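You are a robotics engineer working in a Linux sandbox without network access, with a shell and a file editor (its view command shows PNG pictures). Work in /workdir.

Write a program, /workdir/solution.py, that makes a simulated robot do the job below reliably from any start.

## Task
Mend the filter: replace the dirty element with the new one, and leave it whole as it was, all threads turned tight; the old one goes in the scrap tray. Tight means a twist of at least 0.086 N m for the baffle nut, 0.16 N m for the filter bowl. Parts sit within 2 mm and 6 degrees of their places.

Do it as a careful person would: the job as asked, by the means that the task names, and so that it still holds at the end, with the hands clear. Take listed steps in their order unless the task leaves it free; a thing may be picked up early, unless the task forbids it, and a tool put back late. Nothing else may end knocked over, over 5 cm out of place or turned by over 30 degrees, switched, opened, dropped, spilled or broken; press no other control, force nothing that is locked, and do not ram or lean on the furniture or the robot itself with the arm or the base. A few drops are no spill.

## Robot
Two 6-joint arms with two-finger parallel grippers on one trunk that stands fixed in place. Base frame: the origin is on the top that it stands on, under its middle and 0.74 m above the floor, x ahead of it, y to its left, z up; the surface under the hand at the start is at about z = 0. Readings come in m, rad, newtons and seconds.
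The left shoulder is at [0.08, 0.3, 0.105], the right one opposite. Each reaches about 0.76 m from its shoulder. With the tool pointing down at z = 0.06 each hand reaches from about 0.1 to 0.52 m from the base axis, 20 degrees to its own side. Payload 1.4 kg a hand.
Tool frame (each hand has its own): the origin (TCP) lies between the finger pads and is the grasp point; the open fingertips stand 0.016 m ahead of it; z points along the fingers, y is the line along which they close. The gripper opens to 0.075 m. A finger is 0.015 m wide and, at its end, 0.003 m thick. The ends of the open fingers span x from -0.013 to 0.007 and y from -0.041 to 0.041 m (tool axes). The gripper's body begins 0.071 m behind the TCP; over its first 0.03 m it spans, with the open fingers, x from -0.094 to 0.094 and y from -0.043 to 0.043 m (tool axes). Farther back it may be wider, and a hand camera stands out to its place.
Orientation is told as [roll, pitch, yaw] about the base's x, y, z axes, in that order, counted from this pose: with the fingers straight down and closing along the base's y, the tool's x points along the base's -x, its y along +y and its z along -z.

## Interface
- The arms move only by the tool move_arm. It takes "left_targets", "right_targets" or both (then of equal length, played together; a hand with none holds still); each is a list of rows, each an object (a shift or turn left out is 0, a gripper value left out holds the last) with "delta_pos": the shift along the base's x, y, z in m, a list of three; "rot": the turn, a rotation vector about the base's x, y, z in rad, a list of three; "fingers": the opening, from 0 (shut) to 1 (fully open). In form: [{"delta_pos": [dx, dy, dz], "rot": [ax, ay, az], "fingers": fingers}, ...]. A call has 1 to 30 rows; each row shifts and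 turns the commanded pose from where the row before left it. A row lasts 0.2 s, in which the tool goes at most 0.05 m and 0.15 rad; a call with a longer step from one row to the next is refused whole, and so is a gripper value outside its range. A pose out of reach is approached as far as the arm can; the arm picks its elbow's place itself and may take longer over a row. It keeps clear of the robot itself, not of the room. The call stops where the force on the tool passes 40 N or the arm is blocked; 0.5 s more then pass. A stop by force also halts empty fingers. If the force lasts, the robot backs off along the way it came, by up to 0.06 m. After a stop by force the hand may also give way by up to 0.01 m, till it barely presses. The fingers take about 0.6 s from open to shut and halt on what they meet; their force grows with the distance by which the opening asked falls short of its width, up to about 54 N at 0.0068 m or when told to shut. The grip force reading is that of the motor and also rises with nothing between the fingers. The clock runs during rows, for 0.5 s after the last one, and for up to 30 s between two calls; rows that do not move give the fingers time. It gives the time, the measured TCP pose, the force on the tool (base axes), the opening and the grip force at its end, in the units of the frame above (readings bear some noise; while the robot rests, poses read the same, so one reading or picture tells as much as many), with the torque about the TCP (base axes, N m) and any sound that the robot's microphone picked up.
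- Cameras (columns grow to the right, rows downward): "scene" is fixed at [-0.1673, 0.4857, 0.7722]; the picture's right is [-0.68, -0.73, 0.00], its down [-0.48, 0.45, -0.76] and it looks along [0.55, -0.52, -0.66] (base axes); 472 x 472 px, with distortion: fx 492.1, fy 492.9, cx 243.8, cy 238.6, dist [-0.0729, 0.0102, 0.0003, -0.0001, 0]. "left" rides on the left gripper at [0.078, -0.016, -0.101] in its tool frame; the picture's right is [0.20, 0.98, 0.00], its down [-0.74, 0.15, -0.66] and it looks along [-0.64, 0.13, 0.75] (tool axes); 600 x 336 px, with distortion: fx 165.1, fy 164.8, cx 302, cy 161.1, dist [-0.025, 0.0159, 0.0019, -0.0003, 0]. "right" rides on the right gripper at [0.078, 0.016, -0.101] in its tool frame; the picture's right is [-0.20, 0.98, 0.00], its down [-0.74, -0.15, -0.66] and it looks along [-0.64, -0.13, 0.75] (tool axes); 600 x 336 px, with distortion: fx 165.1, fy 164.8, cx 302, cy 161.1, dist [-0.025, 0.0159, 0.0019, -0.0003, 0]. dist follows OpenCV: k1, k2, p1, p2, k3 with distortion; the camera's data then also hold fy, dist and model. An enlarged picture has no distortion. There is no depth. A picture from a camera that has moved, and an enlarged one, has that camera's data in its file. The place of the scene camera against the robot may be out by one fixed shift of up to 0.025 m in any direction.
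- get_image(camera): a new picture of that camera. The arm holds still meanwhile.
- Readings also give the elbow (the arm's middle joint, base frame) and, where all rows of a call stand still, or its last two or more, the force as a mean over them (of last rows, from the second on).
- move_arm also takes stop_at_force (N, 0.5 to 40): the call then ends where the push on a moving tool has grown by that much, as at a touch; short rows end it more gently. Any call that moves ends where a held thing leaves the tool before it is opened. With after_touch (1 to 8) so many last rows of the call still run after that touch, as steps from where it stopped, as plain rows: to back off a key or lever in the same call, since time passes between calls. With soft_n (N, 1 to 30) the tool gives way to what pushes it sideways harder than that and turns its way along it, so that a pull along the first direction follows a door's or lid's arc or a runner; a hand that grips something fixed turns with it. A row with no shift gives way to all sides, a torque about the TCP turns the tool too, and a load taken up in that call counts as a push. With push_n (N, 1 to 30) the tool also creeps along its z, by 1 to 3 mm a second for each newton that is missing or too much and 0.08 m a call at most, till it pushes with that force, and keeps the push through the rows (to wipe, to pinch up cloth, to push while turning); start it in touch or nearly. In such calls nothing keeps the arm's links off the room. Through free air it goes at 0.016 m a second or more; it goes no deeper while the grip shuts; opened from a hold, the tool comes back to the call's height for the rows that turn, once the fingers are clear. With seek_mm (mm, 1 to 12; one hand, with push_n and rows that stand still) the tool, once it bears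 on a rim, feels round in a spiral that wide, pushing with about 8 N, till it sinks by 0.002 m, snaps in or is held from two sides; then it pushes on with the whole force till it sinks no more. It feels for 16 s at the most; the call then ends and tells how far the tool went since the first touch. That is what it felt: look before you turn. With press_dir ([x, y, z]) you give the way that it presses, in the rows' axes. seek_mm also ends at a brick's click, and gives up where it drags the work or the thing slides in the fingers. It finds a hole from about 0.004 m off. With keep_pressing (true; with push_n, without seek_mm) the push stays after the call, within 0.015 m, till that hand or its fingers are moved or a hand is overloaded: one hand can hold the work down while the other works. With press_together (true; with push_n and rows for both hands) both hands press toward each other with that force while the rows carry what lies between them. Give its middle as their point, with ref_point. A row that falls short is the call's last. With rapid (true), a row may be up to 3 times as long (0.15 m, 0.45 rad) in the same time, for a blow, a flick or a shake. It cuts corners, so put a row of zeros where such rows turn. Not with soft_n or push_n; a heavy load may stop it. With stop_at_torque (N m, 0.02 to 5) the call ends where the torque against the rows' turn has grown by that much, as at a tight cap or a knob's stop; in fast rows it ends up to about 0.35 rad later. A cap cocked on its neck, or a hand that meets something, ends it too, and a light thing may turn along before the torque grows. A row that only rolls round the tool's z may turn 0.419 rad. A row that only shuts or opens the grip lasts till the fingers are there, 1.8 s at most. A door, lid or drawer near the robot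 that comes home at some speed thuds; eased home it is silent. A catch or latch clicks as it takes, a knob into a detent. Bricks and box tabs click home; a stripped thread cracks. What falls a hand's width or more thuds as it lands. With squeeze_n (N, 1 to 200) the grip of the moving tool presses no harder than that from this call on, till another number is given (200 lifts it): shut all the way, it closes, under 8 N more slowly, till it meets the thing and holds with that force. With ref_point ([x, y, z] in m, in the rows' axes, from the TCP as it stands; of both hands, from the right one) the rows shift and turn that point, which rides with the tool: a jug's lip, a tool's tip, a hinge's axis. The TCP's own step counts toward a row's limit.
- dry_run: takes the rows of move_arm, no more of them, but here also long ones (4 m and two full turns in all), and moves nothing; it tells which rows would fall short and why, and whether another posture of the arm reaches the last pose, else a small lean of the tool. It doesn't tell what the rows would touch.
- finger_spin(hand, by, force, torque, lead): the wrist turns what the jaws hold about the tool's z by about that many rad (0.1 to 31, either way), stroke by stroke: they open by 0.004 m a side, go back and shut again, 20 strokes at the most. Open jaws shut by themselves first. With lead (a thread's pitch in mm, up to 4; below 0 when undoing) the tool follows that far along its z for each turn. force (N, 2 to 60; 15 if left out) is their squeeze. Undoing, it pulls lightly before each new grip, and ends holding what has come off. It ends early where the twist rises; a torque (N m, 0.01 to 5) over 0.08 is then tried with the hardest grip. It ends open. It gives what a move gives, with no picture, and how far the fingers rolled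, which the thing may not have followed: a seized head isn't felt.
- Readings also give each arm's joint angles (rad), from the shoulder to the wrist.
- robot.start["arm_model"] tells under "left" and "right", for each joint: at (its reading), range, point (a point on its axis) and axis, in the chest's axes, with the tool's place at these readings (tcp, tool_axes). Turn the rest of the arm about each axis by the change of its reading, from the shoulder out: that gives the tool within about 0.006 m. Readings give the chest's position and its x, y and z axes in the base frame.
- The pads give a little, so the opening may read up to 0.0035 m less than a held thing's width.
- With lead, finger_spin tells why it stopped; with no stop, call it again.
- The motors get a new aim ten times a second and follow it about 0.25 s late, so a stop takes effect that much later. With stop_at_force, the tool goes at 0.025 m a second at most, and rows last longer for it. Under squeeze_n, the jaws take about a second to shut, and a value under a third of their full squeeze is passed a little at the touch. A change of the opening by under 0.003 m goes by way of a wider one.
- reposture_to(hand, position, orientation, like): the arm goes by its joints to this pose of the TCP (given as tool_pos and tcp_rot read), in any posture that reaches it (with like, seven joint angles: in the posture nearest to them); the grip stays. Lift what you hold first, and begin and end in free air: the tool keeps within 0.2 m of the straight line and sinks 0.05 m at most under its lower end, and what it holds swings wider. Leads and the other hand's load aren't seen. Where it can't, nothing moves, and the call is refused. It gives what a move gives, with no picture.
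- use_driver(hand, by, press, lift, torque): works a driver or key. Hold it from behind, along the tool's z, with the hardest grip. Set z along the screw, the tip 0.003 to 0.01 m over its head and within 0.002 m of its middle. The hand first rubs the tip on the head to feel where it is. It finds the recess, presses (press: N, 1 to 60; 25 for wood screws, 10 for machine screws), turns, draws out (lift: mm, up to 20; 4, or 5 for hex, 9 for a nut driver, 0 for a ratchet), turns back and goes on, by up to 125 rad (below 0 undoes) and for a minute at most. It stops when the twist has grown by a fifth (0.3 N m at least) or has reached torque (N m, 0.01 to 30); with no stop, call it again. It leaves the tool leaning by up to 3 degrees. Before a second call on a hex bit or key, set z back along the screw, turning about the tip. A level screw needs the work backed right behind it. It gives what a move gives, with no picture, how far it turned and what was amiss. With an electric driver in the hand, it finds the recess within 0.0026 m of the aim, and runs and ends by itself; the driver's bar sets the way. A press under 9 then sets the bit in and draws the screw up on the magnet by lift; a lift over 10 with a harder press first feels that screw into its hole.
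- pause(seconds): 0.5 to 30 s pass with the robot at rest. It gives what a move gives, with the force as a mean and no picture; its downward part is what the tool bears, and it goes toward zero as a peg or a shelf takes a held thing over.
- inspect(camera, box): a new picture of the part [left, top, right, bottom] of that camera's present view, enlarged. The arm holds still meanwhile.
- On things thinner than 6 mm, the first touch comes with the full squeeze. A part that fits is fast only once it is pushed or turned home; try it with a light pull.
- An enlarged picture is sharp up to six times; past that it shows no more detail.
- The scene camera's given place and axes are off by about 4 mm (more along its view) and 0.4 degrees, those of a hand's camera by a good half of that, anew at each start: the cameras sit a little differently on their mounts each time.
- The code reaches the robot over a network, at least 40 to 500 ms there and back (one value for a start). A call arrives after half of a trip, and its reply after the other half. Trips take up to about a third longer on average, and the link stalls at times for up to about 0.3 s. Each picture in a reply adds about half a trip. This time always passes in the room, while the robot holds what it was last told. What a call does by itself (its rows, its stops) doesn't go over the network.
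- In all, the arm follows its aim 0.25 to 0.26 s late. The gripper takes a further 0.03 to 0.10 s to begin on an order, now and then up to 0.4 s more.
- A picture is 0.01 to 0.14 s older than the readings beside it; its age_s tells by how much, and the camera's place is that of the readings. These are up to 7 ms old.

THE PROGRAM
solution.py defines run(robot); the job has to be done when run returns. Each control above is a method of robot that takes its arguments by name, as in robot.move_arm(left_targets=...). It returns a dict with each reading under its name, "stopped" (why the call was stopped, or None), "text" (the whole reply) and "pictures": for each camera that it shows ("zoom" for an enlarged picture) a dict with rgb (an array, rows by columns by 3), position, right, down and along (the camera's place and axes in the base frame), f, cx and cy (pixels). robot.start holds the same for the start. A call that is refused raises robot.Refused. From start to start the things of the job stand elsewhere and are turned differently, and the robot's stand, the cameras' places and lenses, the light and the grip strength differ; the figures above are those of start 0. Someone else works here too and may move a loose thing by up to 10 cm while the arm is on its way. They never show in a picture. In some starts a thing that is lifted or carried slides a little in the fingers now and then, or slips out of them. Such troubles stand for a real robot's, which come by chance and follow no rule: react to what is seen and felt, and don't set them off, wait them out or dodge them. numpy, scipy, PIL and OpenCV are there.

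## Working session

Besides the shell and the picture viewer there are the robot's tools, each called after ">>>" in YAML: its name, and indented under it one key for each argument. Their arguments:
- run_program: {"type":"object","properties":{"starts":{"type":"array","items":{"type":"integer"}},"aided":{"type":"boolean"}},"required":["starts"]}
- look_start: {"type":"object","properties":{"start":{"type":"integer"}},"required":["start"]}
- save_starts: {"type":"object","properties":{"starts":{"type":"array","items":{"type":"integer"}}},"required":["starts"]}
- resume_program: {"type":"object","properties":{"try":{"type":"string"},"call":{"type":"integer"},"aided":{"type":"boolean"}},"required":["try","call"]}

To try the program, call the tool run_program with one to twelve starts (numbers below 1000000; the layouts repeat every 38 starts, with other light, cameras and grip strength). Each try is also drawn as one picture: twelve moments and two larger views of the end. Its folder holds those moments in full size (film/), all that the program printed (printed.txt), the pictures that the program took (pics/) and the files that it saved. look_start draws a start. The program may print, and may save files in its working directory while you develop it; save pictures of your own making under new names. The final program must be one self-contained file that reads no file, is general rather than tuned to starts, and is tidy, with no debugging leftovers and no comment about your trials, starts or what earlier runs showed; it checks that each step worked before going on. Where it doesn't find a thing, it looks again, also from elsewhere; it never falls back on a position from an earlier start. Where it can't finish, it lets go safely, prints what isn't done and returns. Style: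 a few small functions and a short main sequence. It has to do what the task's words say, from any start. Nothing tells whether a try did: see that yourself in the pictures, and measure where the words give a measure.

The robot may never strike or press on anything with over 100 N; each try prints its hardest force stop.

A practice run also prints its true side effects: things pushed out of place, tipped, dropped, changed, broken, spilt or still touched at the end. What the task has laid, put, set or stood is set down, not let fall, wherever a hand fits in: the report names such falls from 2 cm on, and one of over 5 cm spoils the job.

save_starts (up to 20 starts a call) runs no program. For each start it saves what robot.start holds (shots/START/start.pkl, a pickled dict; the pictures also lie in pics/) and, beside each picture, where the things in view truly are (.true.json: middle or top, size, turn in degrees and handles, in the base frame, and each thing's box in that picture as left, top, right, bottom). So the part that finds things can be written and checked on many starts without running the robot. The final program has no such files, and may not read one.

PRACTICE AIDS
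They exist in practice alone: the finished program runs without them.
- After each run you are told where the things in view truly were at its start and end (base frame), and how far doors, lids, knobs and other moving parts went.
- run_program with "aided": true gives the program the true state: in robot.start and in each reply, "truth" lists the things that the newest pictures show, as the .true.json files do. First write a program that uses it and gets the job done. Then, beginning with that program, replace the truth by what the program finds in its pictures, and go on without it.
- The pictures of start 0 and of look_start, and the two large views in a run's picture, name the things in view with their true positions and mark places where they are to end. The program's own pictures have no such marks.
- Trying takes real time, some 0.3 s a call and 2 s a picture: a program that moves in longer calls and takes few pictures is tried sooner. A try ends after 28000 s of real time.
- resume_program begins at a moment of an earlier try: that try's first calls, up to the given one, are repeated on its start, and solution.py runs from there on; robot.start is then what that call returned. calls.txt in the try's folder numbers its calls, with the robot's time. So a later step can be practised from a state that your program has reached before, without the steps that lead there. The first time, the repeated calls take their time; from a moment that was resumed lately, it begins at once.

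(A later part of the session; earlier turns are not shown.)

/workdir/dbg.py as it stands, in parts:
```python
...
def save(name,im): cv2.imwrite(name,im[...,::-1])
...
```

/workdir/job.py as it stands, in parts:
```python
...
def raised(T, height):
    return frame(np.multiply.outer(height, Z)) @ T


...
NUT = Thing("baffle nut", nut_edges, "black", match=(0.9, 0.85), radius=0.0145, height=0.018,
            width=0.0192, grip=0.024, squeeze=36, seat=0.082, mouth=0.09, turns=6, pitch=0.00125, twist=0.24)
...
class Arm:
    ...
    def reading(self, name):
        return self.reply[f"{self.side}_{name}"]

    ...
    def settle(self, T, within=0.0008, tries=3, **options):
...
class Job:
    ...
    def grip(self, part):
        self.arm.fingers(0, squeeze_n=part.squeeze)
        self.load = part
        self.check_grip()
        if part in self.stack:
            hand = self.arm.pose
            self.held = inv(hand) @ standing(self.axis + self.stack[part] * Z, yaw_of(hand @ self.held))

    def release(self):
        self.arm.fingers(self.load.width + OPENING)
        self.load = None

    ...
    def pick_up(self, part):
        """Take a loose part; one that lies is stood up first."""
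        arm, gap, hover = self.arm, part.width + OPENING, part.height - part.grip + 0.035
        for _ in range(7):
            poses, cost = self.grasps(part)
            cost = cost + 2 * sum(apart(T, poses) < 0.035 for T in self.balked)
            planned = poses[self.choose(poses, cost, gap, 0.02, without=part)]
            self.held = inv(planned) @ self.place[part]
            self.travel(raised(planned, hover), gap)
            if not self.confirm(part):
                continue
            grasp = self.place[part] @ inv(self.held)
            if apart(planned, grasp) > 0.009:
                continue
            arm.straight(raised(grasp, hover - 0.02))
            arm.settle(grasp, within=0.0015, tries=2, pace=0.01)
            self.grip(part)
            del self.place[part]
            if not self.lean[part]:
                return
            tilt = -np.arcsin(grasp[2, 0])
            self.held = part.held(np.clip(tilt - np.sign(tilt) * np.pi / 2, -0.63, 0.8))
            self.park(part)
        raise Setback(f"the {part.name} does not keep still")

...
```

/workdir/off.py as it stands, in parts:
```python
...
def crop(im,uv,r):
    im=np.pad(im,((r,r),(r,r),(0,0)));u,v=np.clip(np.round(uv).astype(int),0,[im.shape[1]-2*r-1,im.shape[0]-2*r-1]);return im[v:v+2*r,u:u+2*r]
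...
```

View /tmp/s210.png

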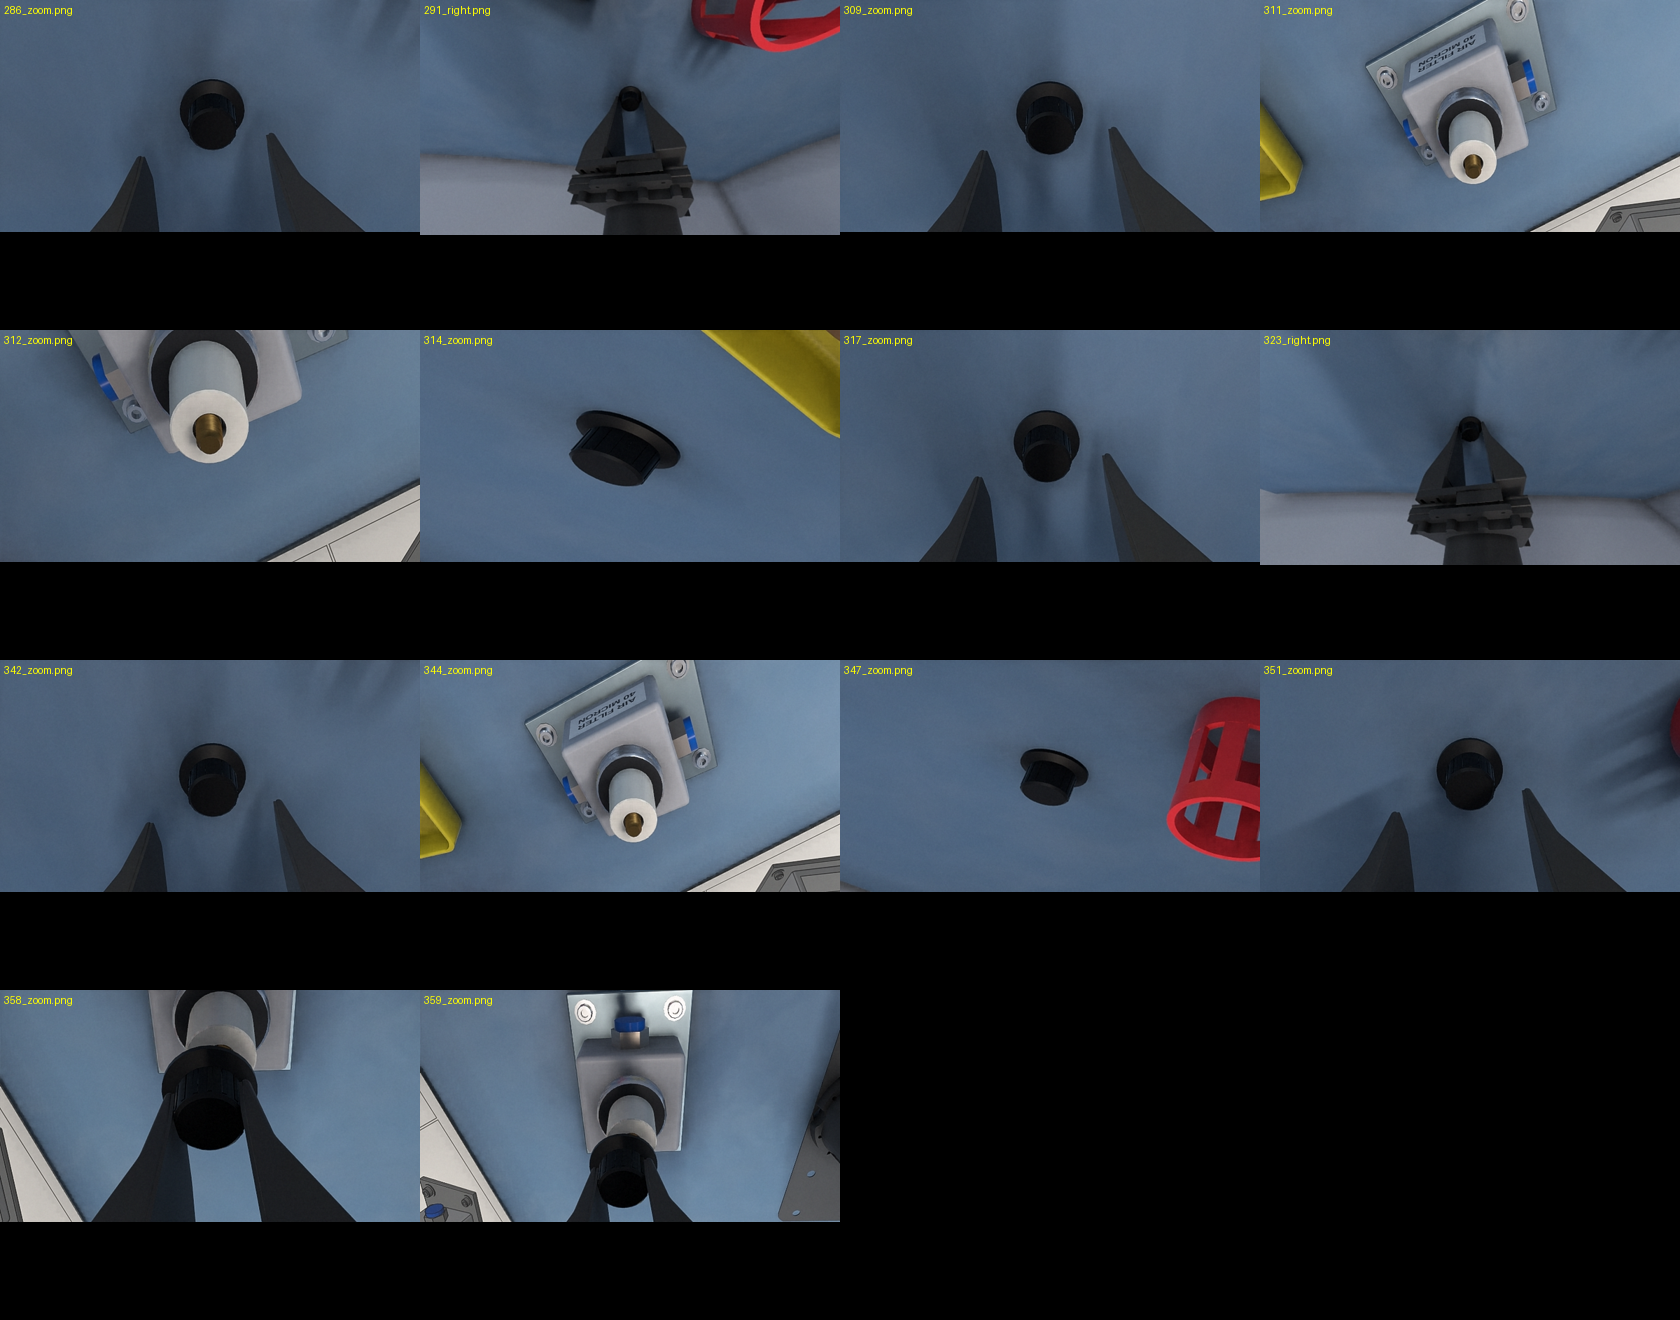

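View /tmp/s228.png

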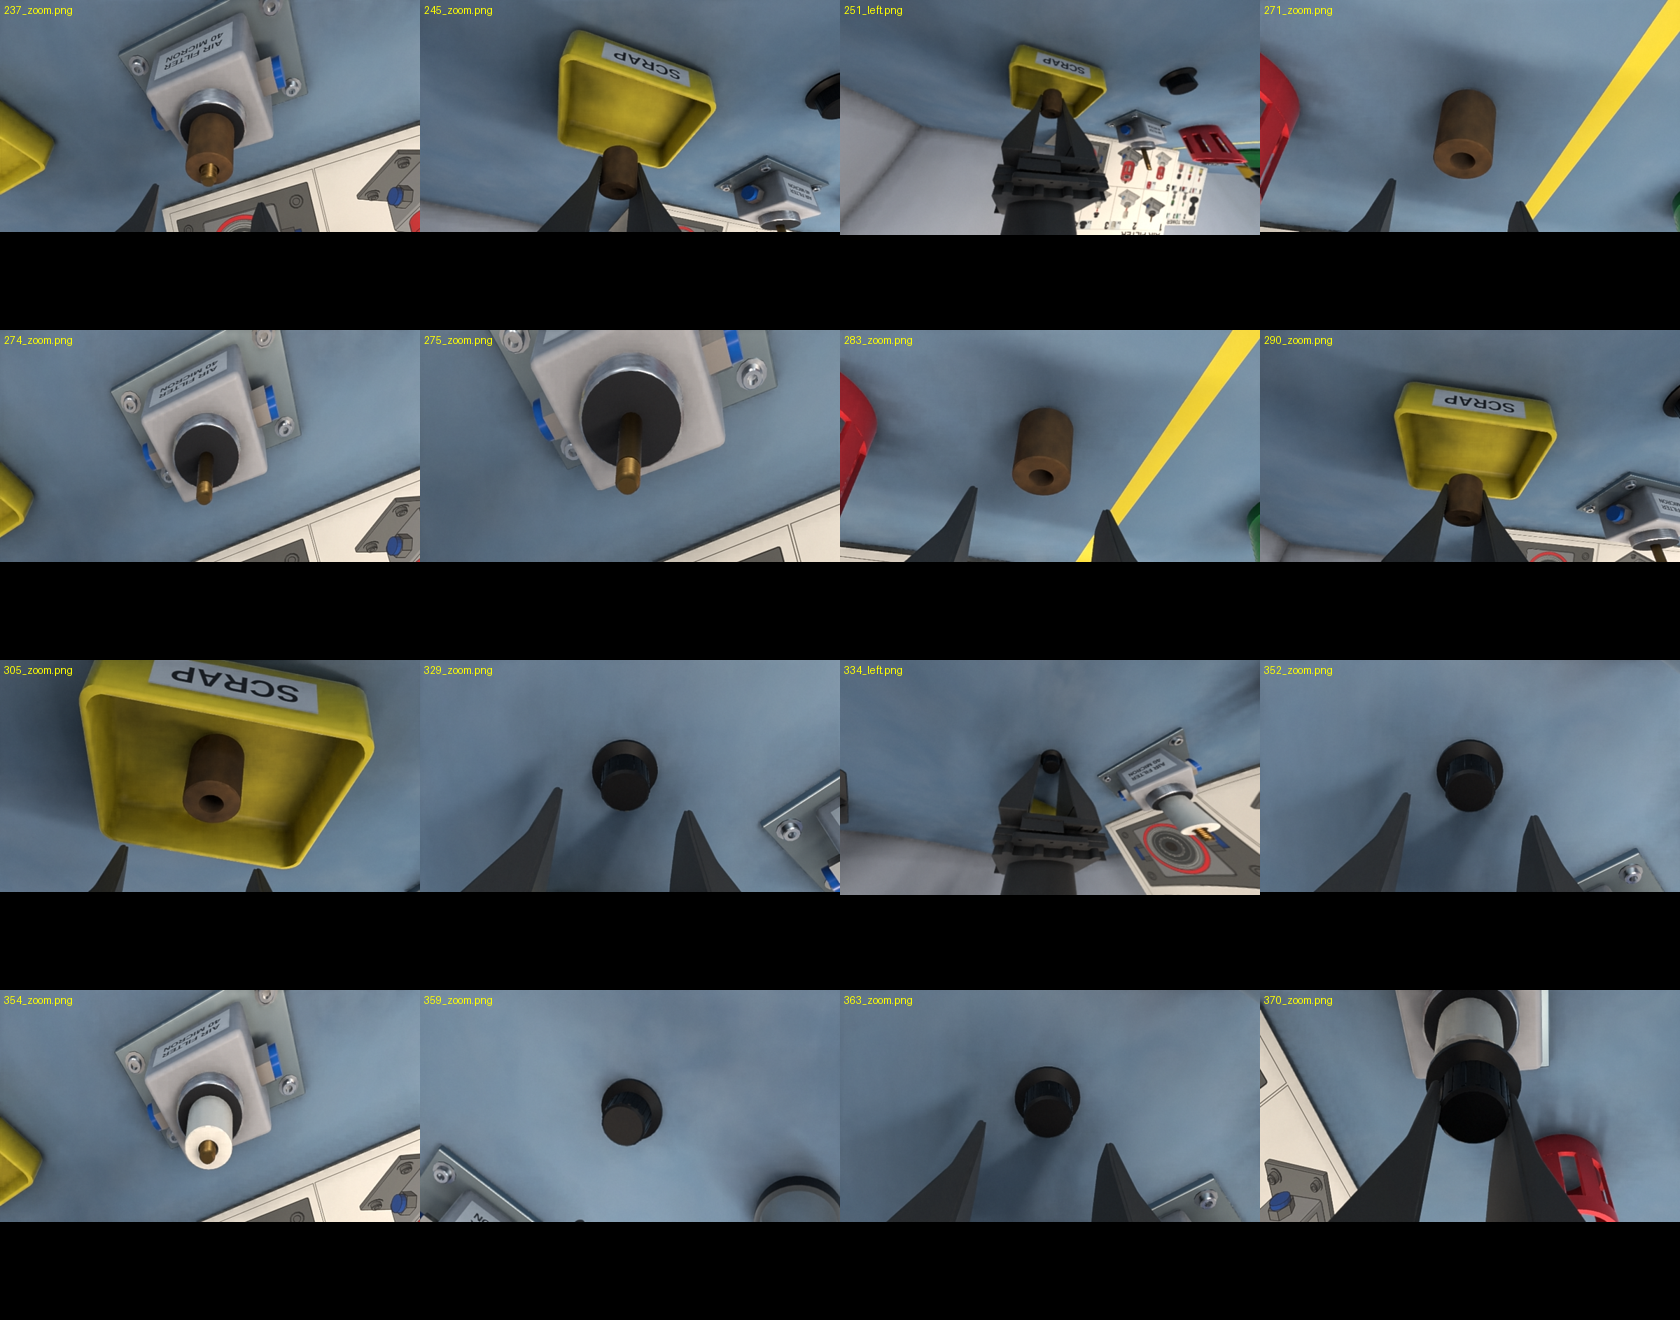

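```bash
cd /workdir && python3 - <<'E'
from PIL import Image, ImageDraw
items=[('045_start210','216_right'),('045_start210','291_right'),('045_start210','323_right'),('045_start228','216_left'),('045_start228','334_left'),('045_start228','251_left')]
S=Image.new('RGB',(3*540,2*540))
for k,(r,n) in enumerate(items):
    im=Image.open(f'runs/{r}/pics/{n}.png').convert('RGB').crop((256,105,346,195)).resize((540,540),Image.BICUBIC)
    im=im.point(lambda v:int(255*(v/255)**0.55))
    ImageDraw.Draw(im).text((4,4),r+' '+n,fill=(255,255,0)); S.paste(im,(540*(k%3),540*(k//3)))
S.save('/tmp/grips.png')
E
sed -n 236,300p runs/045_start210/calls.txt | tr '\n' ';'
```

```text
236 355.2 s move_arm;237 356.2 s move_arm;238 357.9 s move_arm;239 360.0 s move_arm;240 361.0 s move_arm;241 362.1 s move_arm;242 363.2 s move_arm;243 363.4 s inspect;244 363.7 s inspect;245 364.1 s dry_run;246 369.0 s move_arm;247 369.2 s inspect;248 370.4 s move_arm;249 371.6 s move_arm;250 373.1 s move_arm;251 374.0 s move_arm;252 374.1 s get_image;253 374.5 s dry_run;254 377.1 s move_arm;255 378.0 s move_arm;256 378.9 s move_arm;257 379.8 s move_arm;258 380.7 s move_arm;259 381.6 s move_arm;260 382.6 s move_arm;261 383.5 s move_arm;262 384.4 s move_arm;263 385.3 s move_arm;264 386.2 s move_arm;265 387.1 s move_arm;266 388.0 s move_arm;267 389.1 s move_arm;268 390.0 s move_arm;269 390.2 s inspect;270 394.5 s move_arm;271 394.7 s inspect;272 395.0 s inspect;273 395.3 s get_image;274 395.6 s inspect;275 396.4 s dry_run;276 400.3 s move_arm;277 400.5 s inspect;278 401.5 s move_arm;279 402.4 s move_arm;280 403.3 s move_arm;281 404.8 s move_arm;282 405.7 s move_arm;283 405.9 s get_image;284 406.3 s dry_run;285 409.0 s move_arm;286 409.9 s move_arm;287 410.8 s move_arm;288 411.7 s move_arm;289 412.6 s move_arm;290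 413.5 s move_arm;291 414.4 s move_arm;292 415.3 s move_arm;293 416.2 s move_arm;294 417.2 s move_arm;295 418.1 s move_arm;296 419.0 s move_arm;297 419.9 s move_arm;298 420.8 s move_arm;299 421.9 s move_arm;300 422.8 s move_arm;
```

View /tmp/grips.png

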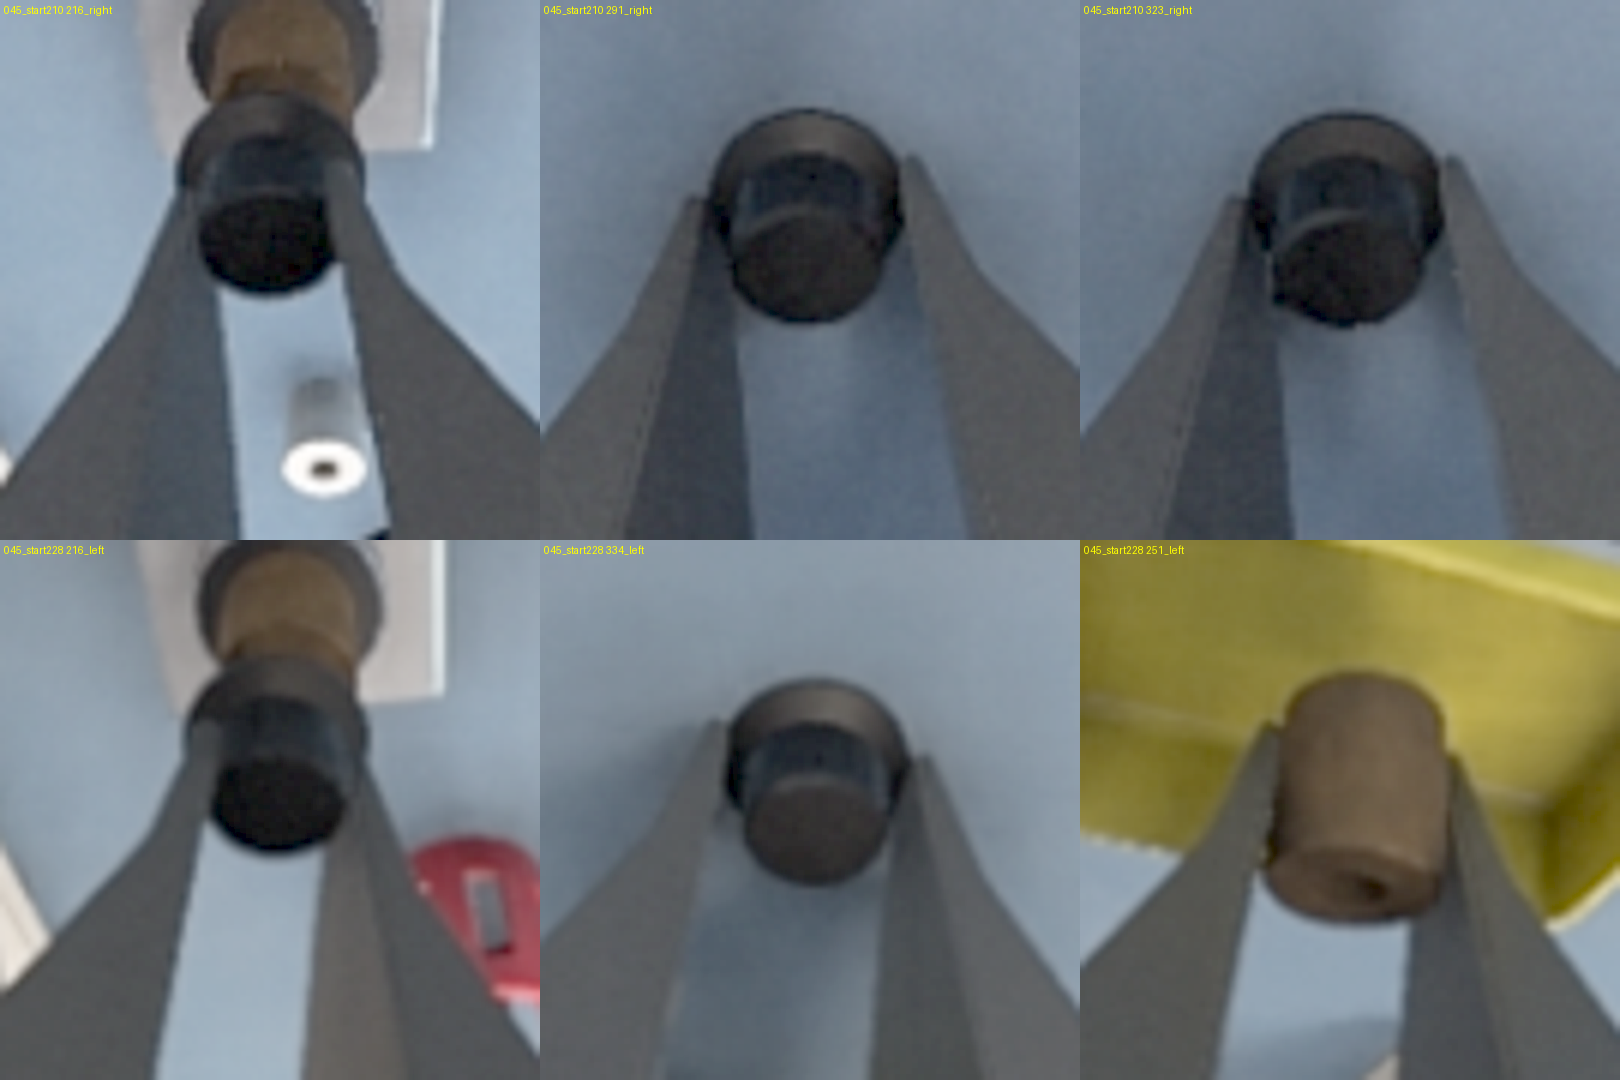

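```bash
cd /workdir && cp job.py job_v7.py && grep -n "^class \|    def " job.py | sed -n 14,100p && sed -n '/^class Arm/,/^class Room/p' job.py
```

```text
319:    def model(eye):
333:class Thing:
350:    def patches(self):
356:    def leans(self):
360:    def resting(self, lean):
365:    def held(self, tilt=0.0):
434:class Fit:
437:    def __init__(self, view, model, guess, doubt, search=0, spread=5):
442:        def linearise():
473:class Arm:
483:    def __init__(self, robot, side):
495:    def chain(self, q):
505:    def read_pose(self, q):
508:    def true_pose(self, q, errors=None):
517:    def pose(self):
520:    def bearing(self, p):
523:    def posture(self, bearing, roll):
528:    def joints(self, T, q=None, pose=None):
543:    def slack(self, q):
546:    def reach(self, poses, free=False):
559:    def column(self, T, heights):
563:    def allowed(self, T, spare):
573:    def rows(self, way):
577:    def divided(self, a, b, rapid):
582:    def reading(self, name):
585:    def send(self, rows, **options):
597:    def follow(self, path, gap=None, bound=False, **options):
622:    def straight(self, T, pace=0.02, **options):
629:    def settle(self, T, within=0.0008, tries=3, **options):
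630:        def miss():
639:    def swing(self, stops, **options):
648:    def fingers(self, gap, **options):
651:    def look(self, at=None, radius=None):
667:    def find_mount(self):
675:    def head(self, errors=None):
680:    def calibrate(self, view, model, search):
682:        def seen(errors):
685:        def slopes(errors):
702:    def sight_filter(self):
729:class Room:
734:    def __init__(self):
739:    def note(self, view, head):
748:    def leeway(self, P):
753:    def clearance(self, P, posts):
771:class Job:
772:    def __init__(self, robot):
782:    def axis(self):
786:    def top(self):
790:    def roll(self):
794:    def foot(self):
797:    def over(self, z, roll):
803:    def body(self):
808:    def posts(self, without=None):
820:    def choose(self, poses, cost, gap, lift, without=None):
832:    def travel(self, goal, gap=None):
842:    def crossing(self, ends, hang):
855:    def choose_arm(self):
871:    def measure_arm(self):
887:    def survey(self):
900:    def search(self, things, last=None):
917:    def identify(self, thing, wide, last, demand):
932:    def confirm(self, thing):
941:    def measure(self, thing, view, guesses, demand):
954:    def height_on_filter(self, part):
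963:    def locate(self, part):
975:    def see_filter(self, search=24, radius=0.065):
979:        def model(eye):
987:    def check_grip(self):
992:    def see_load(self):
1007:    def grip(self, part):
1015:    def release(self):
1019:    def rise(self, height):
1022:    def tilt_for(self, part):
1027:    def grasps(self, part):
1040:    def pick_up(self, part):
1065:    def take_off(self, part):
1084:    def bring(self, feet, cost):
1092:    def let_go(self):
1099:    def set_down(self, foot, yaw):
1119:    def park(self, part):
1133:    def scrap(self, part):
1147:    def stroke(self, z, roll, **options):
1153:    def regrip(self, part, roll):
1160:    def comes_off(self):
1169:    def unscrew(self, part):
1181:    def tighten(self, part):
1191:    def screw_home(self, part):
class Arm:
    """Moves an arm by its true poses: those read, corrected by the errors that pictures of the filter have shown.

    The errors are offsets of the joints (6), their sag (3), the tool's misplacement (6) and the filter's place (3).
    """

    JOINTS = [0, 1, 3, 4, 5, 6]
    FRICTION = np.array([5, 9.5, 10, 7, 6.5, 7]) / 1000
    DOUBT = np.diag(np.r_[0.03, [0.04] * 4, 0.06, [0.04] * 3, [0.003] * 3, [0.008] * 3, 0.03, 0.03, 0.2] ** 2)

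    def __init__(self, robot, side):
        self.robot, self.side, self.reply, self.heard = robot, side, robot.start, ""
        model, chest = robot.start["arm_model"][side], np.array(robot.start["chest position"])
        self.home, self.range, points, axes = (np.array(model[key])[self.JOINTS]
                                               for key in ("at", "range", "point", "axis"))
        self.points, self.axes, self.base = points + chest, unit(axes), points[0] + chest
        self.tool = frame(model["tcp"] + chest, Rotation.from_matrix(np.array(model["tool_axes"]).T).as_matrix())
        self.lens = View(robot.start["pictures"][side])
        self.mount, self.table = inv(self.tool) @ self.lens.T, None
        self.errors, self.doubt = np.zeros(18), self.DOUBT
        self.q, self.aim, self.drag = self.home, self.home, np.zeros(6)

    def chain(self, q):
        """The tool's pose, and a point and direction for each joint's axis, at these joint readings."""
        T, points, axes = np.eye(4), [], []
        for i in range(6):
            points.append(np.broadcast_to(T[..., :3, :3] @ self.points[i] + T[..., :3, 3], q.shape[:-1] + (3,)))
            axes.append(np.broadcast_to(T[..., :3, :3] @ self.axes[i], q.shape[:-1] + (3,)))
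            R = turn((q[..., i] - self.home[i])[..., None] * self.axes[i])
            T = T @ frame(self.points[i] - R @ self.points[i], R)
        return T @ self.tool, np.stack(points, -2), np.stack(axes, -2)

    def read_pose(self, q):
        return self.chain(q)[0]

    def true_pose(self, q, errors=None):
        e = self.errors if errors is None else errors
        T, points, axes = self.chain(q)
        weight = T @ [-0.044, 0, -0.13, 1]
        sag = e[..., 6:9] * np.cross(axes, weight[..., None, :3] - points)[..., 1:4, 2]
        sag = np.concatenate([0 * sag[..., :1], sag, 0 * sag[..., :2]], -1)
        return self.read_pose(q + e[..., :6] + sag) @ nudge(e[..., 9:15])

    @property
    def pose(self):
        return self.true_pose(self.q)

    def bearing(self, p):
        return np.arctan2(p[..., 1] - self.base[1], p[..., 0] - self.base[0])

    def posture(self, bearing, roll):
        """Joints that hold the hand high and near, looking down."""
        bearing, roll = np.broadcast_arrays(bearing * np.sign(self.axes[0, 2]), roll * np.sign(self.axes[5, 2]))
        return np.stack([bearing, *np.multiply.outer([-0.25, 1.75, 1.45, 1.57], np.ones(roll.shape)), roll], -1)

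    def joints(self, T, q=None, pose=None):
        """Joints for these poses; not a number where there are none."""
        if q is None:
            bearing = self.bearing(T[..., :3, 3])
            q = self.posture(bearing, wrapped(yaw_of(T) - bearing))
        for _ in range(25):
            now, points, axes = self.chain(q)
            miss = step((pose or self.true_pose)(q), T)
            if abs(miss).max() < 2e-5:
                break
            J = np.concatenate([np.cross(axes, now[..., None, :3, 3] - points), axes], -1)
            dq = np.linalg.solve(J @ np.swapaxes(J, -1, -2) + 1e-4 * np.eye(6), J @ miss[..., None])[..., 0]
            q = q + dq / np.maximum(1, abs(dq).max(-1, keepdims=True) / 0.5)
        return np.where(abs(miss).max(-1, keepdims=True) < 1e-3, q, np.nan)

    def slack(self, q):
        return np.nan_to_num(np.minimum(q - self.range[:, 0], self.range[:, 1] - q).min(-1), nan=-9)

    def reach(self, poses, free=False):
        """Joints for a row of poses, with the hand leaning outward by as little as the wrist needs.

        In free air it may lean far, and gives way outward as it does.
        """
        leans = np.r_[0, np.geomspace(0.012, 1.2, 24) if free else np.geomspace(0.01, 0.13, 10)][:, None, None]
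        out = leans * unit((poses[:, :3, 3] - self.base) * [1, 1, 0])
        q = self.joints(frame(poses[:, :3, 3] + 0.06 * free * out, turn(np.cross(out, Z)) @ poses[:, :3, :3]))
        fits = self.slack(q) > 0.045
        if not fits.any(0).all():
            raise Setback("a place is out of reach")
        return q[fits.argmax(0), np.arange(len(poses))]

    def column(self, T, heights):
        """Joints for a way through free air at these heights over a pose."""
        return self.reach(raised(T, np.array(heights)), free=True)

    def allowed(self, T, spare):
        """Whether the hand can come down to this pose, and a little past, without meeting the robot's own body."""
        past = frame(-spare * (Z + unit((T[:3, 3] - self.base) * [1, 1, 0]))) @ T
        try:
            down = [*self.column(T, [0.1, 0.05, 0]), *self.column(past, [0.03, 0])]
        except Setback:
            return False
        way = [*np.linspace(self.aim, self.posture(self.bearing(T[:3, 3]), 0.0), 12), *down]
        return "fall short" not in self.robot.dry_run(**{self.side + "_targets": self.rows(way)})["text"]

    def rows(self, way):
        poses = self.read_pose(np.array(way))
        return [{"delta_pos": d[:3].tolist(), "rot": d[3:].tolist()} for d in step(poses[:-1], poses[1:])]

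    def divided(self, a, b, rapid):
        """The way from one joint position to another, in steps that each fit in a row."""
        sizes = np.linalg.norm(step(*self.read_pose(np.array([a, b]))).reshape(2, 3), axis=1)
        return list(np.linspace(a, b, int(max(sizes / [0.048, 0.147]) / (3 if rapid else 1)) + 2)[1:])

    def reading(self, name):
        return self.reply[f"{self.side}_{name}"]

    def send(self, rows, **options):
        """Run rows and take the new readings; gives why the call was stopped, if it was."""
        self.reply = self.robot.move_arm(**{self.side + "_targets": rows}, **options)
        self.heard += self.reply["text"].partition("heard")[2]
        R = Rotation.from_euler("xyz", self.reading("tcp_rot")).as_matrix() @ DOWN
        rough = np.array(self.reading("joint angles"))[self.JOINTS]
        fine = self.joints(frame(self.reading("tool_pos"), R), rough, self.read_pose)
        self.q = np.where(np.isnan(fine), rough, fine)
        if self.reply["stopped"]:
            self.aim, self.drag = self.q, np.zeros(6)
        return self.reply["stopped"]

    def follow(self, path, gap=None, bound=False, **options):
        """Run through joint positions, one a row, leading each joint by its friction; false if a twist ended it.

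        A move that ends bound, in touch with something, leaves its push standing for the next one to take back.
        """
        last = self.aim - self.FRICTION * self.drag
        while len(path):
            aims = [self.aim]
            while len(path) and len(aims) < 28:
                self.drag = np.clip(self.drag + (path[0] - last) / 0.003, -1, 1)
                aims += self.divided(aims[-1], path[0] + self.FRICTION * self.drag, options.get("rapid"))
                last, path = path[0], path[1:]
            rows = self.rows(aims)
            if gap is not None:
                rows[0]["fingers"] = min(gap / 0.075, 1.0)
            if stopped := self.send(rows, **options):
                if "stop_at_torque" in options:
                    return False
                raise Setback(stopped)
            short = "out of reach" in self.reply["text"]
            self.aim = aims[-1] if bound and not short else self.q + self.FRICTION * self.drag
            if short and abs(self.q - aims[-1]).max() > 0.08:
                raise Setback("the arm falls short")
        return True

    def straight(self, T, pace=0.02, **options):
        now = self.pose
        d = step(now, T)
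        n = int(max(np.linalg.norm(d[:3]) / pace, np.linalg.norm(d[3:]) / 0.1)) + 1
        s = np.arange(1, n + 1)[:, None] / n
        self.follow(self.reach(frame(now[:3, 3] + s * d[:3], turn(s * d[3:]) @ now[:3, :3])), **options)

    def settle(self, T, within=0.0008, tries=3, **options):
        def miss():
            return np.linalg.norm((self.pose - T)[:3, 3] * [1, 1, 0.5])

        for _ in range(tries):
            if miss() > within:
                self.straight(T, **options)
        if miss() > 0.006:
            raise Setback("the hand does not get to its place")

    def swing(self, stops, **options):
        """Go by the joints through these joint positions, at an even pace."""
        dense = np.vstack([np.linspace(a, b, 8) for a, b in zip([self.q, *stops], stops)])
        poses = self.read_pose(dense)
        sizes = np.linalg.norm(step(poses[:-1], poses[1:]).reshape(-1, 2, 3), axis=2)
        rows = np.r_[0, np.cumsum((sizes / [0.032, 0.12]).max(1))]
        at = np.linspace(0, rows[-1], int(rows[-1]) + 2)[1:]
        self.follow(np.transpose([np.interp(at, rows, joint) for joint in dense.T]), **options)

    def fingers(self, gap, **options):
        self.send([{"fingers": min(gap / 0.075, 1.0)}], **options)

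    def look(self, at=None, radius=None):
        """A picture from the hand, whole or enlarged about a point, with the camera's corrected place."""
        self.lens.T = self.pose @ self.mount
        if at is None:
            picture = self.robot.get_image(camera=self.side)["pictures"][self.side]
        else:
            size = self.lens.size
            half = np.clip(radius * self.lens.f[0] / carry(inv(self.lens.T), at)[2], 28, size[1] / 2) * size / size[1]
            middle = np.clip(self.lens.pixel(at), half, size - half)
            box = np.round(np.r_[middle - half, middle + half]).astype(int).tolist()
            picture = self.robot.inspect(camera=self.side, box=box)["pictures"]["zoom"]
        view = View(picture)
        view.T = self.lens.T
        view.table = self.table = view.table_tone() if self.table is None else self.table
        return view

    def find_mount(self):
        """Measure where the camera sits from the fingers in its picture."""
        view, gap = self.look(self.pose[:3, 3], 0.04), self.reading("finger_gap")
        fit = Fit(view, lambda eye: finger_edges(gap), self.pose, [0.003] * 3 + [1e-4] * 3, search=30)
        if fit.score > 0.5:
            self.mount = inv(fit.T) @ view.T
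        return fit.score > 0.5

    def head(self, errors=None):
        """The filter's place."""
        e = self.errors if errors is None else errors
        return standing(e[..., 15:] * [1, 1, 0], e[..., 17])

    def calibrate(self, view, model, search):
        """Fit the filter in a fresh picture and correct the errors by it, as in a Kalman filter."""
        def seen(errors):
            return inv(self.true_pose(self.q, errors) @ self.mount) @ self.head(errors)

        def slopes(errors):
            return offset(seen(errors), seen(errors + 1e-5 * np.eye(18))).T / 1e-5

        doubt = self.doubt + np.diag(np.r_[[0.002] * 6, [0] * 3, [0.0003] * 3, [0] * 6] ** 2)
        H = slopes(self.errors)
        fit = Fit(view, model, self.head(), H @ doubt @ H.T + np.diag([0.001] * 3 + [0.005] * 3) ** 2, search)
        sure = fit.score > (0.45 if search > 30 else 0.36)
        if sure:
            measured, errors = inv(view.T) @ fit.T, self.errors
            noise = fit.cov + np.diag([0.0002] * 3 + [0.004] * 3) ** 2
            for _ in range(3):
                H = slopes(errors)
                gain = doubt @ H.T @ np.linalg.inv(H @ doubt @ H.T + noise)
                errors = self.errors + gain @ (offset(seen(errors), measured) + H @ (errors - self.errors))
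            self.errors, self.doubt = errors, doubt - gain @ H @ doubt
        return sure

    def sight_filter(self):
        """Forget the errors and look for the filter by its red guard. Unlike a drawing of it, it stands on table."""
        self.errors, self.doubt = np.zeros(18), self.DOUBT
        for spot in self.look().spots(GUARD.colour, GUARD.radius, 0.08)[:3]:
            view, model = self.look(spot - 0.03 * Z, 0.1), filter_edges(WHOLE)
            guesses = standing(spot * [1, 1, 0], np.arange(8) * np.pi / 4)
            fit = best_fit(view, model, guesses, [0.02, 0.02, 0.02, 0.05, 0.05, 0.3], search=45, spread=8)
            if fit.score > 0.5 and view.shows("table", view.pixel(circle(0.065, 0, ANY)[:, :3], fit.T)).mean() > 0.2:
                self.errors[15:] = *fit.T[:2, 3], yaw_of(fit.T)
                return self.calibrate(view, model, search=60)
        return False


# What stands in the way


def hand_points(gap):
    """Points on the outside of the hand, in the tool's frame."""
    finger = [(0.006, 0.003, 0.016), (-0.003, 0.003, 0.016), (-0.013, 0.006, 0), (-0.03, 0.01, -0.02),
              (-0.05, 0.015, -0.038), (-0.072, 0.018, -0.047), (-0.096, 0.02, -0.05), (0.006, 0.012, -0.02),
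              (0.006, 0.028, -0.055)]
    fingers = [(x, s * (gap / 2 + y), z) for x, y, z in finger for s in (1, -1)]
    body = [(x, y, -0.06) for x in np.linspace(-0.094, 0.008, 5) for y in (-0.043, 0, 0.043)]
    camera = [(x, y, -0.09) for x in (0.04, 0.07, 0.1) for y in (-0.035, 0, 0.035)]
    return np.array(fingers + body + camera)


class Room:
```

```bash
cd /workdir && sed -n '/^class Job/,/# Taking and putting/p' job.py
```

```text
class Job:
    def __init__(self, robot):
        self.arms = [Arm(robot, side) for side in ("left", "right")]
        self.arm, self.room = self.arms[0], Room()
        self.stack = dict(WHOLE)  # the parts on the filter, with the heights of their feet
        self.place, self.lean = {}, {}  # where the loose things rest, and how far from upright
        self.spoilt = []  # posts where something unseen may lie
        self.balked = []  # poses of the hand at which setbacks came
        self.load, self.held = None, GUARD.held()  # the part in the hand, and its pose in the tool's frame

    @property
    def axis(self):
        return self.arm.head()[:3, 3]

    @property
    def top(self):
        return max([STUD_TOP] + [z + part.height for part, z in self.stack.items()])

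    @property
    def roll(self):
        return wrapped(yaw_of(self.arm.pose) - self.arm.bearing(self.axis))

    @property
    def foot(self):
        return (self.arm.pose @ self.held)[:3, 3]

    def over(self, z, roll):
        """The hand's pose that brings the foot of its part onto the filter's axis, rolled from straight ahead."""
        return carrying(self.held, self.axis + np.multiply.outer(z, Z), self.arm.bearing(self.axis) + roll)

    # Finding the way

    def body(self):
        """Posts for the robot's trunk, the bases of its arms and its idle hand."""
        idle = [(arm.pose[:3, 3], 0.07, 1) for arm in self.arms if arm is not self.arm]
        return [(np.zeros(3), 0.065, 1)] + [(arm.base, 0.04, 0.13) for arm in self.arms] + idle

    def posts(self, without=None):
        """Upright cylinders, as (foot, radius, height), for the things on the table."""
        posts = [(self.axis, 0.04, 0.045)]
        if without is not self.stack:
            posts += [(self.axis, max([0.005] + [part.radius for part in self.stack]), self.top)]
        for thing, T in self.place.items():
            if thing is TRAY:
                posts += [(p, 0.002, TRAY.height) for p in carry(T, tray_edges(np.zeros(3))[::3, :3])]
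            elif thing is not without:
                posts.append((T[:3, 3], thing.radius, thing.height))
        return posts

    def choose(self, poses, cost, gap, lift, without=None):
        """The index of the cheapest of these poses that the arm reaches with room around the hand, best also lifted."""
        arm, points = self.arm, carry(poses, hand_points(gap))
        slack, lifted = arm.slack(arm.joints(np.array([poses, raised(poses, lift)])))
        room, own = (self.room.clearance(points, posts).min(-1) for posts in (self.posts(without), self.body()))
        cost = cost + 150 * lack(np.minimum(room, own), 0.02) + 10 * lack(np.minimum(slack, lifted), 0.08)
        fair = np.argwhere((slack > 0.05) & (lifted > -0.1) & (room > 0.003))
        for spare, index in product((0.012, 0), sorted(map(tuple, fair), key=cost.__getitem__)[:125]):
            if arm.allowed(poses[index], spare):
                return index
        raise Setback("the hand has no room or does not reach")

    def travel(self, goal, gap=None):
        """Go up, across over everything, and down to a pose."""
        arm, now, hang = self.arm, self.arm.pose, 0.016
        if self.load:
            hang = np.linalg.norm(self.held[:3, 3]) + np.clip(self.load.height - self.load.grip, 0.005, 0.025)
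        level = max(self.top + hang + 0.015, goal[2, 3]) if span(now[:3, 3], goal[:3, 3]) > 0.015 else goal[2, 3]
        up = arm.column(now, np.linspace(0, level - now[2, 3], 4)[1:]) if now[2, 3] < level else arm.q[None]
        down = arm.column(goal, np.linspace(level - goal[2, 3], 0, 4))
        arm.swing([*up, *self.crossing(np.array([up[-1], down[0]]), hang), *down], gap=gap)

    def crossing(self, ends, hang):
        """Two stops between these joint positions, drawn in as far as keeps the hand from sweeping over the unknown."""
        arm, pulls = self.arm, np.linspace(0, 1, 5)
        stops = ends + np.multiply.outer(pulls, arm.posture(0, 0) - ends) * [0, 1, 1, 1, 1, 0]
        corners = [ends[0], stops[:, 0], stops[:, 1], ends[1]]
        ways = np.vstack([np.linspace(a, b, 9) for a, b in zip(corners, corners[1:])])
        points = carry(arm.true_pose(ways), np.vstack([hand_points(arm.reading("finger_gap")), hang * Z]))
        room = self.room.clearance(points, self.posts() + self.body()).min((0, 2))
        swept = (lack(self.room.leeway(points[1:]), 0.015) * span(points[1:], points[:-1])).sum(0).max(-1)
        return stops[np.argmin(100 * lack(room, 0.012) + 400 * swept + 0.2 * pulls)]

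    # Looking

    def choose_arm(self):
        """Look with both hands from one lookout after another; the arm nearer the filter gets the job."""
        for arm in self.arms:
            arm.swing([arm.q - 0.25 * np.eye(6)[1]])
        for bearing, roll in LOOKOUTS * 2:
            near = {}
            for arm in self.arms:
                arm.swing([arm.posture(bearing, -roll * np.sign(arm.base[1]))], gap=0.075)
                if arm.sight_filter() and span(arm.head()[:3, 3], arm.base) < 0.42:
                    near[arm] = span(arm.head()[:3, 3], arm.base)
            if near:
                self.arm = min(near, key=near.get)
                if self.measure_arm():
                    return self.arm
        raise Setback("the filter is not to be seen")

    def measure_arm(self):
        """Learn the arm's errors from pictures of its fingers and of the filter; true if enough of them fit."""
        arm, good = self.arm, 0
        for idle in set(self.arms) - {arm}:
            idle.swing([idle.posture(0, 0)])
        for lookout in LOOKOUTS:
            if arm.find_mount():
                break
            arm.swing([arm.posture(*lookout)])
        for height, roll, tilt in [(0.19, 0, 0.3), (0.17, 1.5, 0), (0.17, 0, 0.55), (0.17, -1.5, 0)] * 2:
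            arm.swing(arm.column(hand_pose(self.axis, arm.bearing(self.axis) + roll, tilt), [height]))
            good += self.see_filter(search=60, radius=0.085)
            if good in (0, 4):
                break
        return good == 4

    def survey(self):
        """Find the filter, map the table around the working arm, and find the new element and the tray."""
        arm, views = self.choose_arm(), []
        for bearing, roll in ((-0.9, -1.0), (-0.9, 0.6), (0, -1.4), (0.9, -0.6), (0.9, 1.0), (0, 1.4)):
            arm.swing([arm.posture(bearing, roll)])
            views.append((arm.q, arm.look()))
            if views[-1][1].holds(views[-1][1].pixel(self.axis)):
                self.see_filter(search=45, radius=0.085)
        for q, view in views:
            view.T = arm.true_pose(q) @ arm.mount
            self.room.note(view, self.axis)
        self.search([NEW, TRAY])

    def search(self, things, last=None):
        """Look from here and then from one lookout after another, mapping the table, until these things are found.

        A first round asks for a clear match, a second for a fair one. A thing lost at a last pose may have toppled.
        """
        arm = self.arm
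        toward = [] if last is None else [*product([np.clip(arm.bearing(last[:3, 3]), -1.2, 1.2)], (1.4, -1.4, 0))]
        for demand, lookout in product((CLEAR, FAIR), [None] + toward + LOOKOUTS):
            if lookout:
                self.travel(arm.true_pose(arm.posture(*lookout)))
            view = arm.look()
            self.room.note(view, self.axis)
            things = [thing for thing in things if not self.identify(thing, view, last, demand)]
            if not things:
                return
        raise Setback(f"the {things[0].name} is not to be seen")

    def identify(self, thing, wide, last, demand):
        """Whether one of the patches of its colours in a picture is the thing."""
        leans, yaw = ([0], 0.0) if last is None else (thing.leans(), yaw_of(last))
        for colour, radius, height in thing.patches():
            spots = [p for p in wide.spots(colour, radius, height) if span(p, self.axis) > 0.035 and p[0] > 0]
            for spot in spots[:3]:
                view, guesses = self.arm.look(spot, thing.height + thing.radius + 0.015), {}
                for lean in leans:
                    patch = carry(thing.resting(lean), height * Z)
                    yaws = yaw + np.arange(12 if lean or thing is TRAY else 1) * np.pi / 6
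                    guesses[lean] = standing(view.on_plane(view.pixel(spot), patch[2]), yaws) @ frame(-patch)
                if self.measure(thing, view, guesses, demand):
                    return True
        return False

    def confirm(self, thing):
        """Whether a loose thing is still about where it was; if not, it is searched for."""
        T, lean = self.place[thing], self.lean[thing]
        view = self.arm.look(carry(T, thing.height / 2 * Z), max(thing.radius, thing.height / 2) + 0.035)
        there = self.measure(thing, view, {lean: [T]}, FAIR)
        if not there:
            self.search([thing], last=T)
        return there

    def measure(self, thing, view, guesses, demand):
        """Fit a loose thing from these guesses for each lean, and note its place if it is there."""
        found = []
        for lean, poses in guesses.items():
            doubt = [0.008, 0.008, 0.005, 0.01, 0.01, 0.3 if lean or thing is TRAY else 1e-4]
            fit = best_fit(view, partial(placed, thing.edges, thing.resting(lean)), poses, doubt, search=54)
            quality = fit.score / thing.match[lean > 0]
            if quality > demand and view.shows(thing.colour, fit.coloured).mean() > 0.3:
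                found.append((quality, lean, standing(fit.T[:3, 3], yaw_of(fit.T))))
        if found:
            _, self.lean[thing], self.place[thing] = max(found, key=lambda entry: entry[0])
        return bool(found)

    def height_on_filter(self, part):
        """The height at which the part is seen on the filter, or None."""
        seat = self.arm.head() @ frame(part.seat * Z)
        view = self.arm.look(carry(seat, part.height / 2 * Z), part.height / 2 + 0.025)
        guesses = raised(seat, np.array([0, 0.007]))
        fit = best_fit(view, part.edges, guesses, [0.001, 0.001, 0.004, 0.01, 0.01, 1e-4], search=24)
        if fit.score > 0.35 and view.shows(part.colour, fit.coloured).mean() > 0.2:
            return fit.T[2, 3]

    def locate(self, part):
        """Find a part anew, on the filter or else on the table."""
        last = self.place.pop(part, self.arm.pose @ self.held)
        self.stack.pop(part, None)
        self.travel(hand_pose(self.axis + 0.17 * Z, self.arm.bearing(self.axis), 0.3))
        self.see_filter()
        z = self.height_on_filter(part)
        if z is None:
            self.search([part], last)
        else:
            self.stack[part] = z

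    def see_filter(self, search=24, radius=0.065):
        """Correct the arm's errors by a fresh look at the filter."""
        arm, whole = self.arm, filter_edges(self.stack)

        def model(eye):
            if not self.load:
                return whole(eye)
            return past_cylinder(whole(eye), eye, self.load.radius + 0.001, 0, self.load.height, load)

        load = inv(arm.head()) @ arm.pose @ self.held if self.load else None
        return arm.calibrate(arm.look(self.axis + 0.04 * Z, radius), model, search)

    def check_grip(self):
        excess = self.arm.reading("finger_gap") - self.load.width
        if not -0.003 < excess < (0.012 if self.lean.get(self.load) else 0.003):
            raise Setback(f"the {self.load.name} is not in the fingers as it should be")

    def see_load(self):
        """Measure how the part sits in the fingers, through which it may have slid."""
        self.check_grip()
        part, guess = self.load, self.arm.pose @ frame(-self.held[1, 3] * Y) @ self.held
        view = self.arm.look(carry(guess, part.height / 2 * Z), part.height / 2 + 0.025)
        axes = np.kron(np.eye(2), self.held[:3, :3].T)
        doubt = axes @ np.diag([0.003, 0.0006, 0.003, 0.01, 0.06, 0.01]) ** 2 @ axes.T
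        feet = self.arm.pose[2, 3] - np.arange(part.grip - 0.004, part.height + 0.012, 0.004)
        fit = best_fit(view, part.edges, raised(guess, feet - guess[2, 3]), doubt, search=24)
        if fit.score < 0.35:
            raise Setback(f"the {part.name} sits askew in the fingers")
        self.held = inv(self.arm.pose) @ fit.T

    # Taking and putting
```

```bash
cd /workdir && python3 - <<'E'
s=open('job.py').read()
old='''            arm.settle(grasp, within=0.0015, tries=2, pace=0.01)
            self.grip(part)
            del self.place[part]
'''
new='''            self.grip_loose(part, grasp)
            del self.place[part]
'''
assert s.count(old)==1
s=s.replace(old,new)
old='''    def pick_up(self, part):
'''
new='''    def grip_loose(self, part, grasp):
        """Go to a grasp and grip. Fingers that shut on the nut's flange, not on its knob, grip again higher up."""
        self.arm.settle(grasp, within=0.0015, tries=2, pace=0.01)
        try:
            self.grip(part)
        except Setback:
            if part is not NUT or self.lean[part] or self.arm.reading("finger_gap") < part.width:
                raise
            print(f"The fingers met the flange of the {part.name} and grip again higher up.")
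            higher = raised(self.arm.pose, 0.006)
            self.release()
            self.arm.settle(higher, pace=0.004)
            self.grip(part)

    def pick_up(self, part):
'''
assert s.count(old)==1
s=s.replace(old,new)
open('job.py','w').write(s)
E
grep -n "^OPENING" job.py; awk 'length>120' job.py; python3 -c "import ast;ast.parse(open('/workdir/job.py').read())" && cp job.py solution.py && diff job_v7.py solution.py
```

```text
767:OPENING = 0.026  # by how much the open fingers are wider than the part
1039a1040,1053
>     def grip_loose(self, part, grasp):
>         """Go to a grasp and grip. Fingers that shut on the nut's flange, not on its knob, grip again higher up."""
>         self.arm.settle(grasp, within=0.0015, tries=2, pace=0.01)
>         try:
>             self.grip(part)
>         except Setback:
>             if part is not NUT or self.lean[part] or self.arm.reading("finger_gap") < part.width:
>                 raise
>             print(f"The fingers met the flange of the {part.name} and grip again higher up.")
>             higher = raised(self.arm.pose, 0.006)
>             self.release()
>             self.arm.settle(higher, pace=0.004)
>             self.grip(part)
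> 
1055,1056c1069
<             arm.settle(grasp, within=0.0015, tries=2, pace=0.01)
<             self.grip(part)
---
>             self.grip_loose(part, grasp)
```

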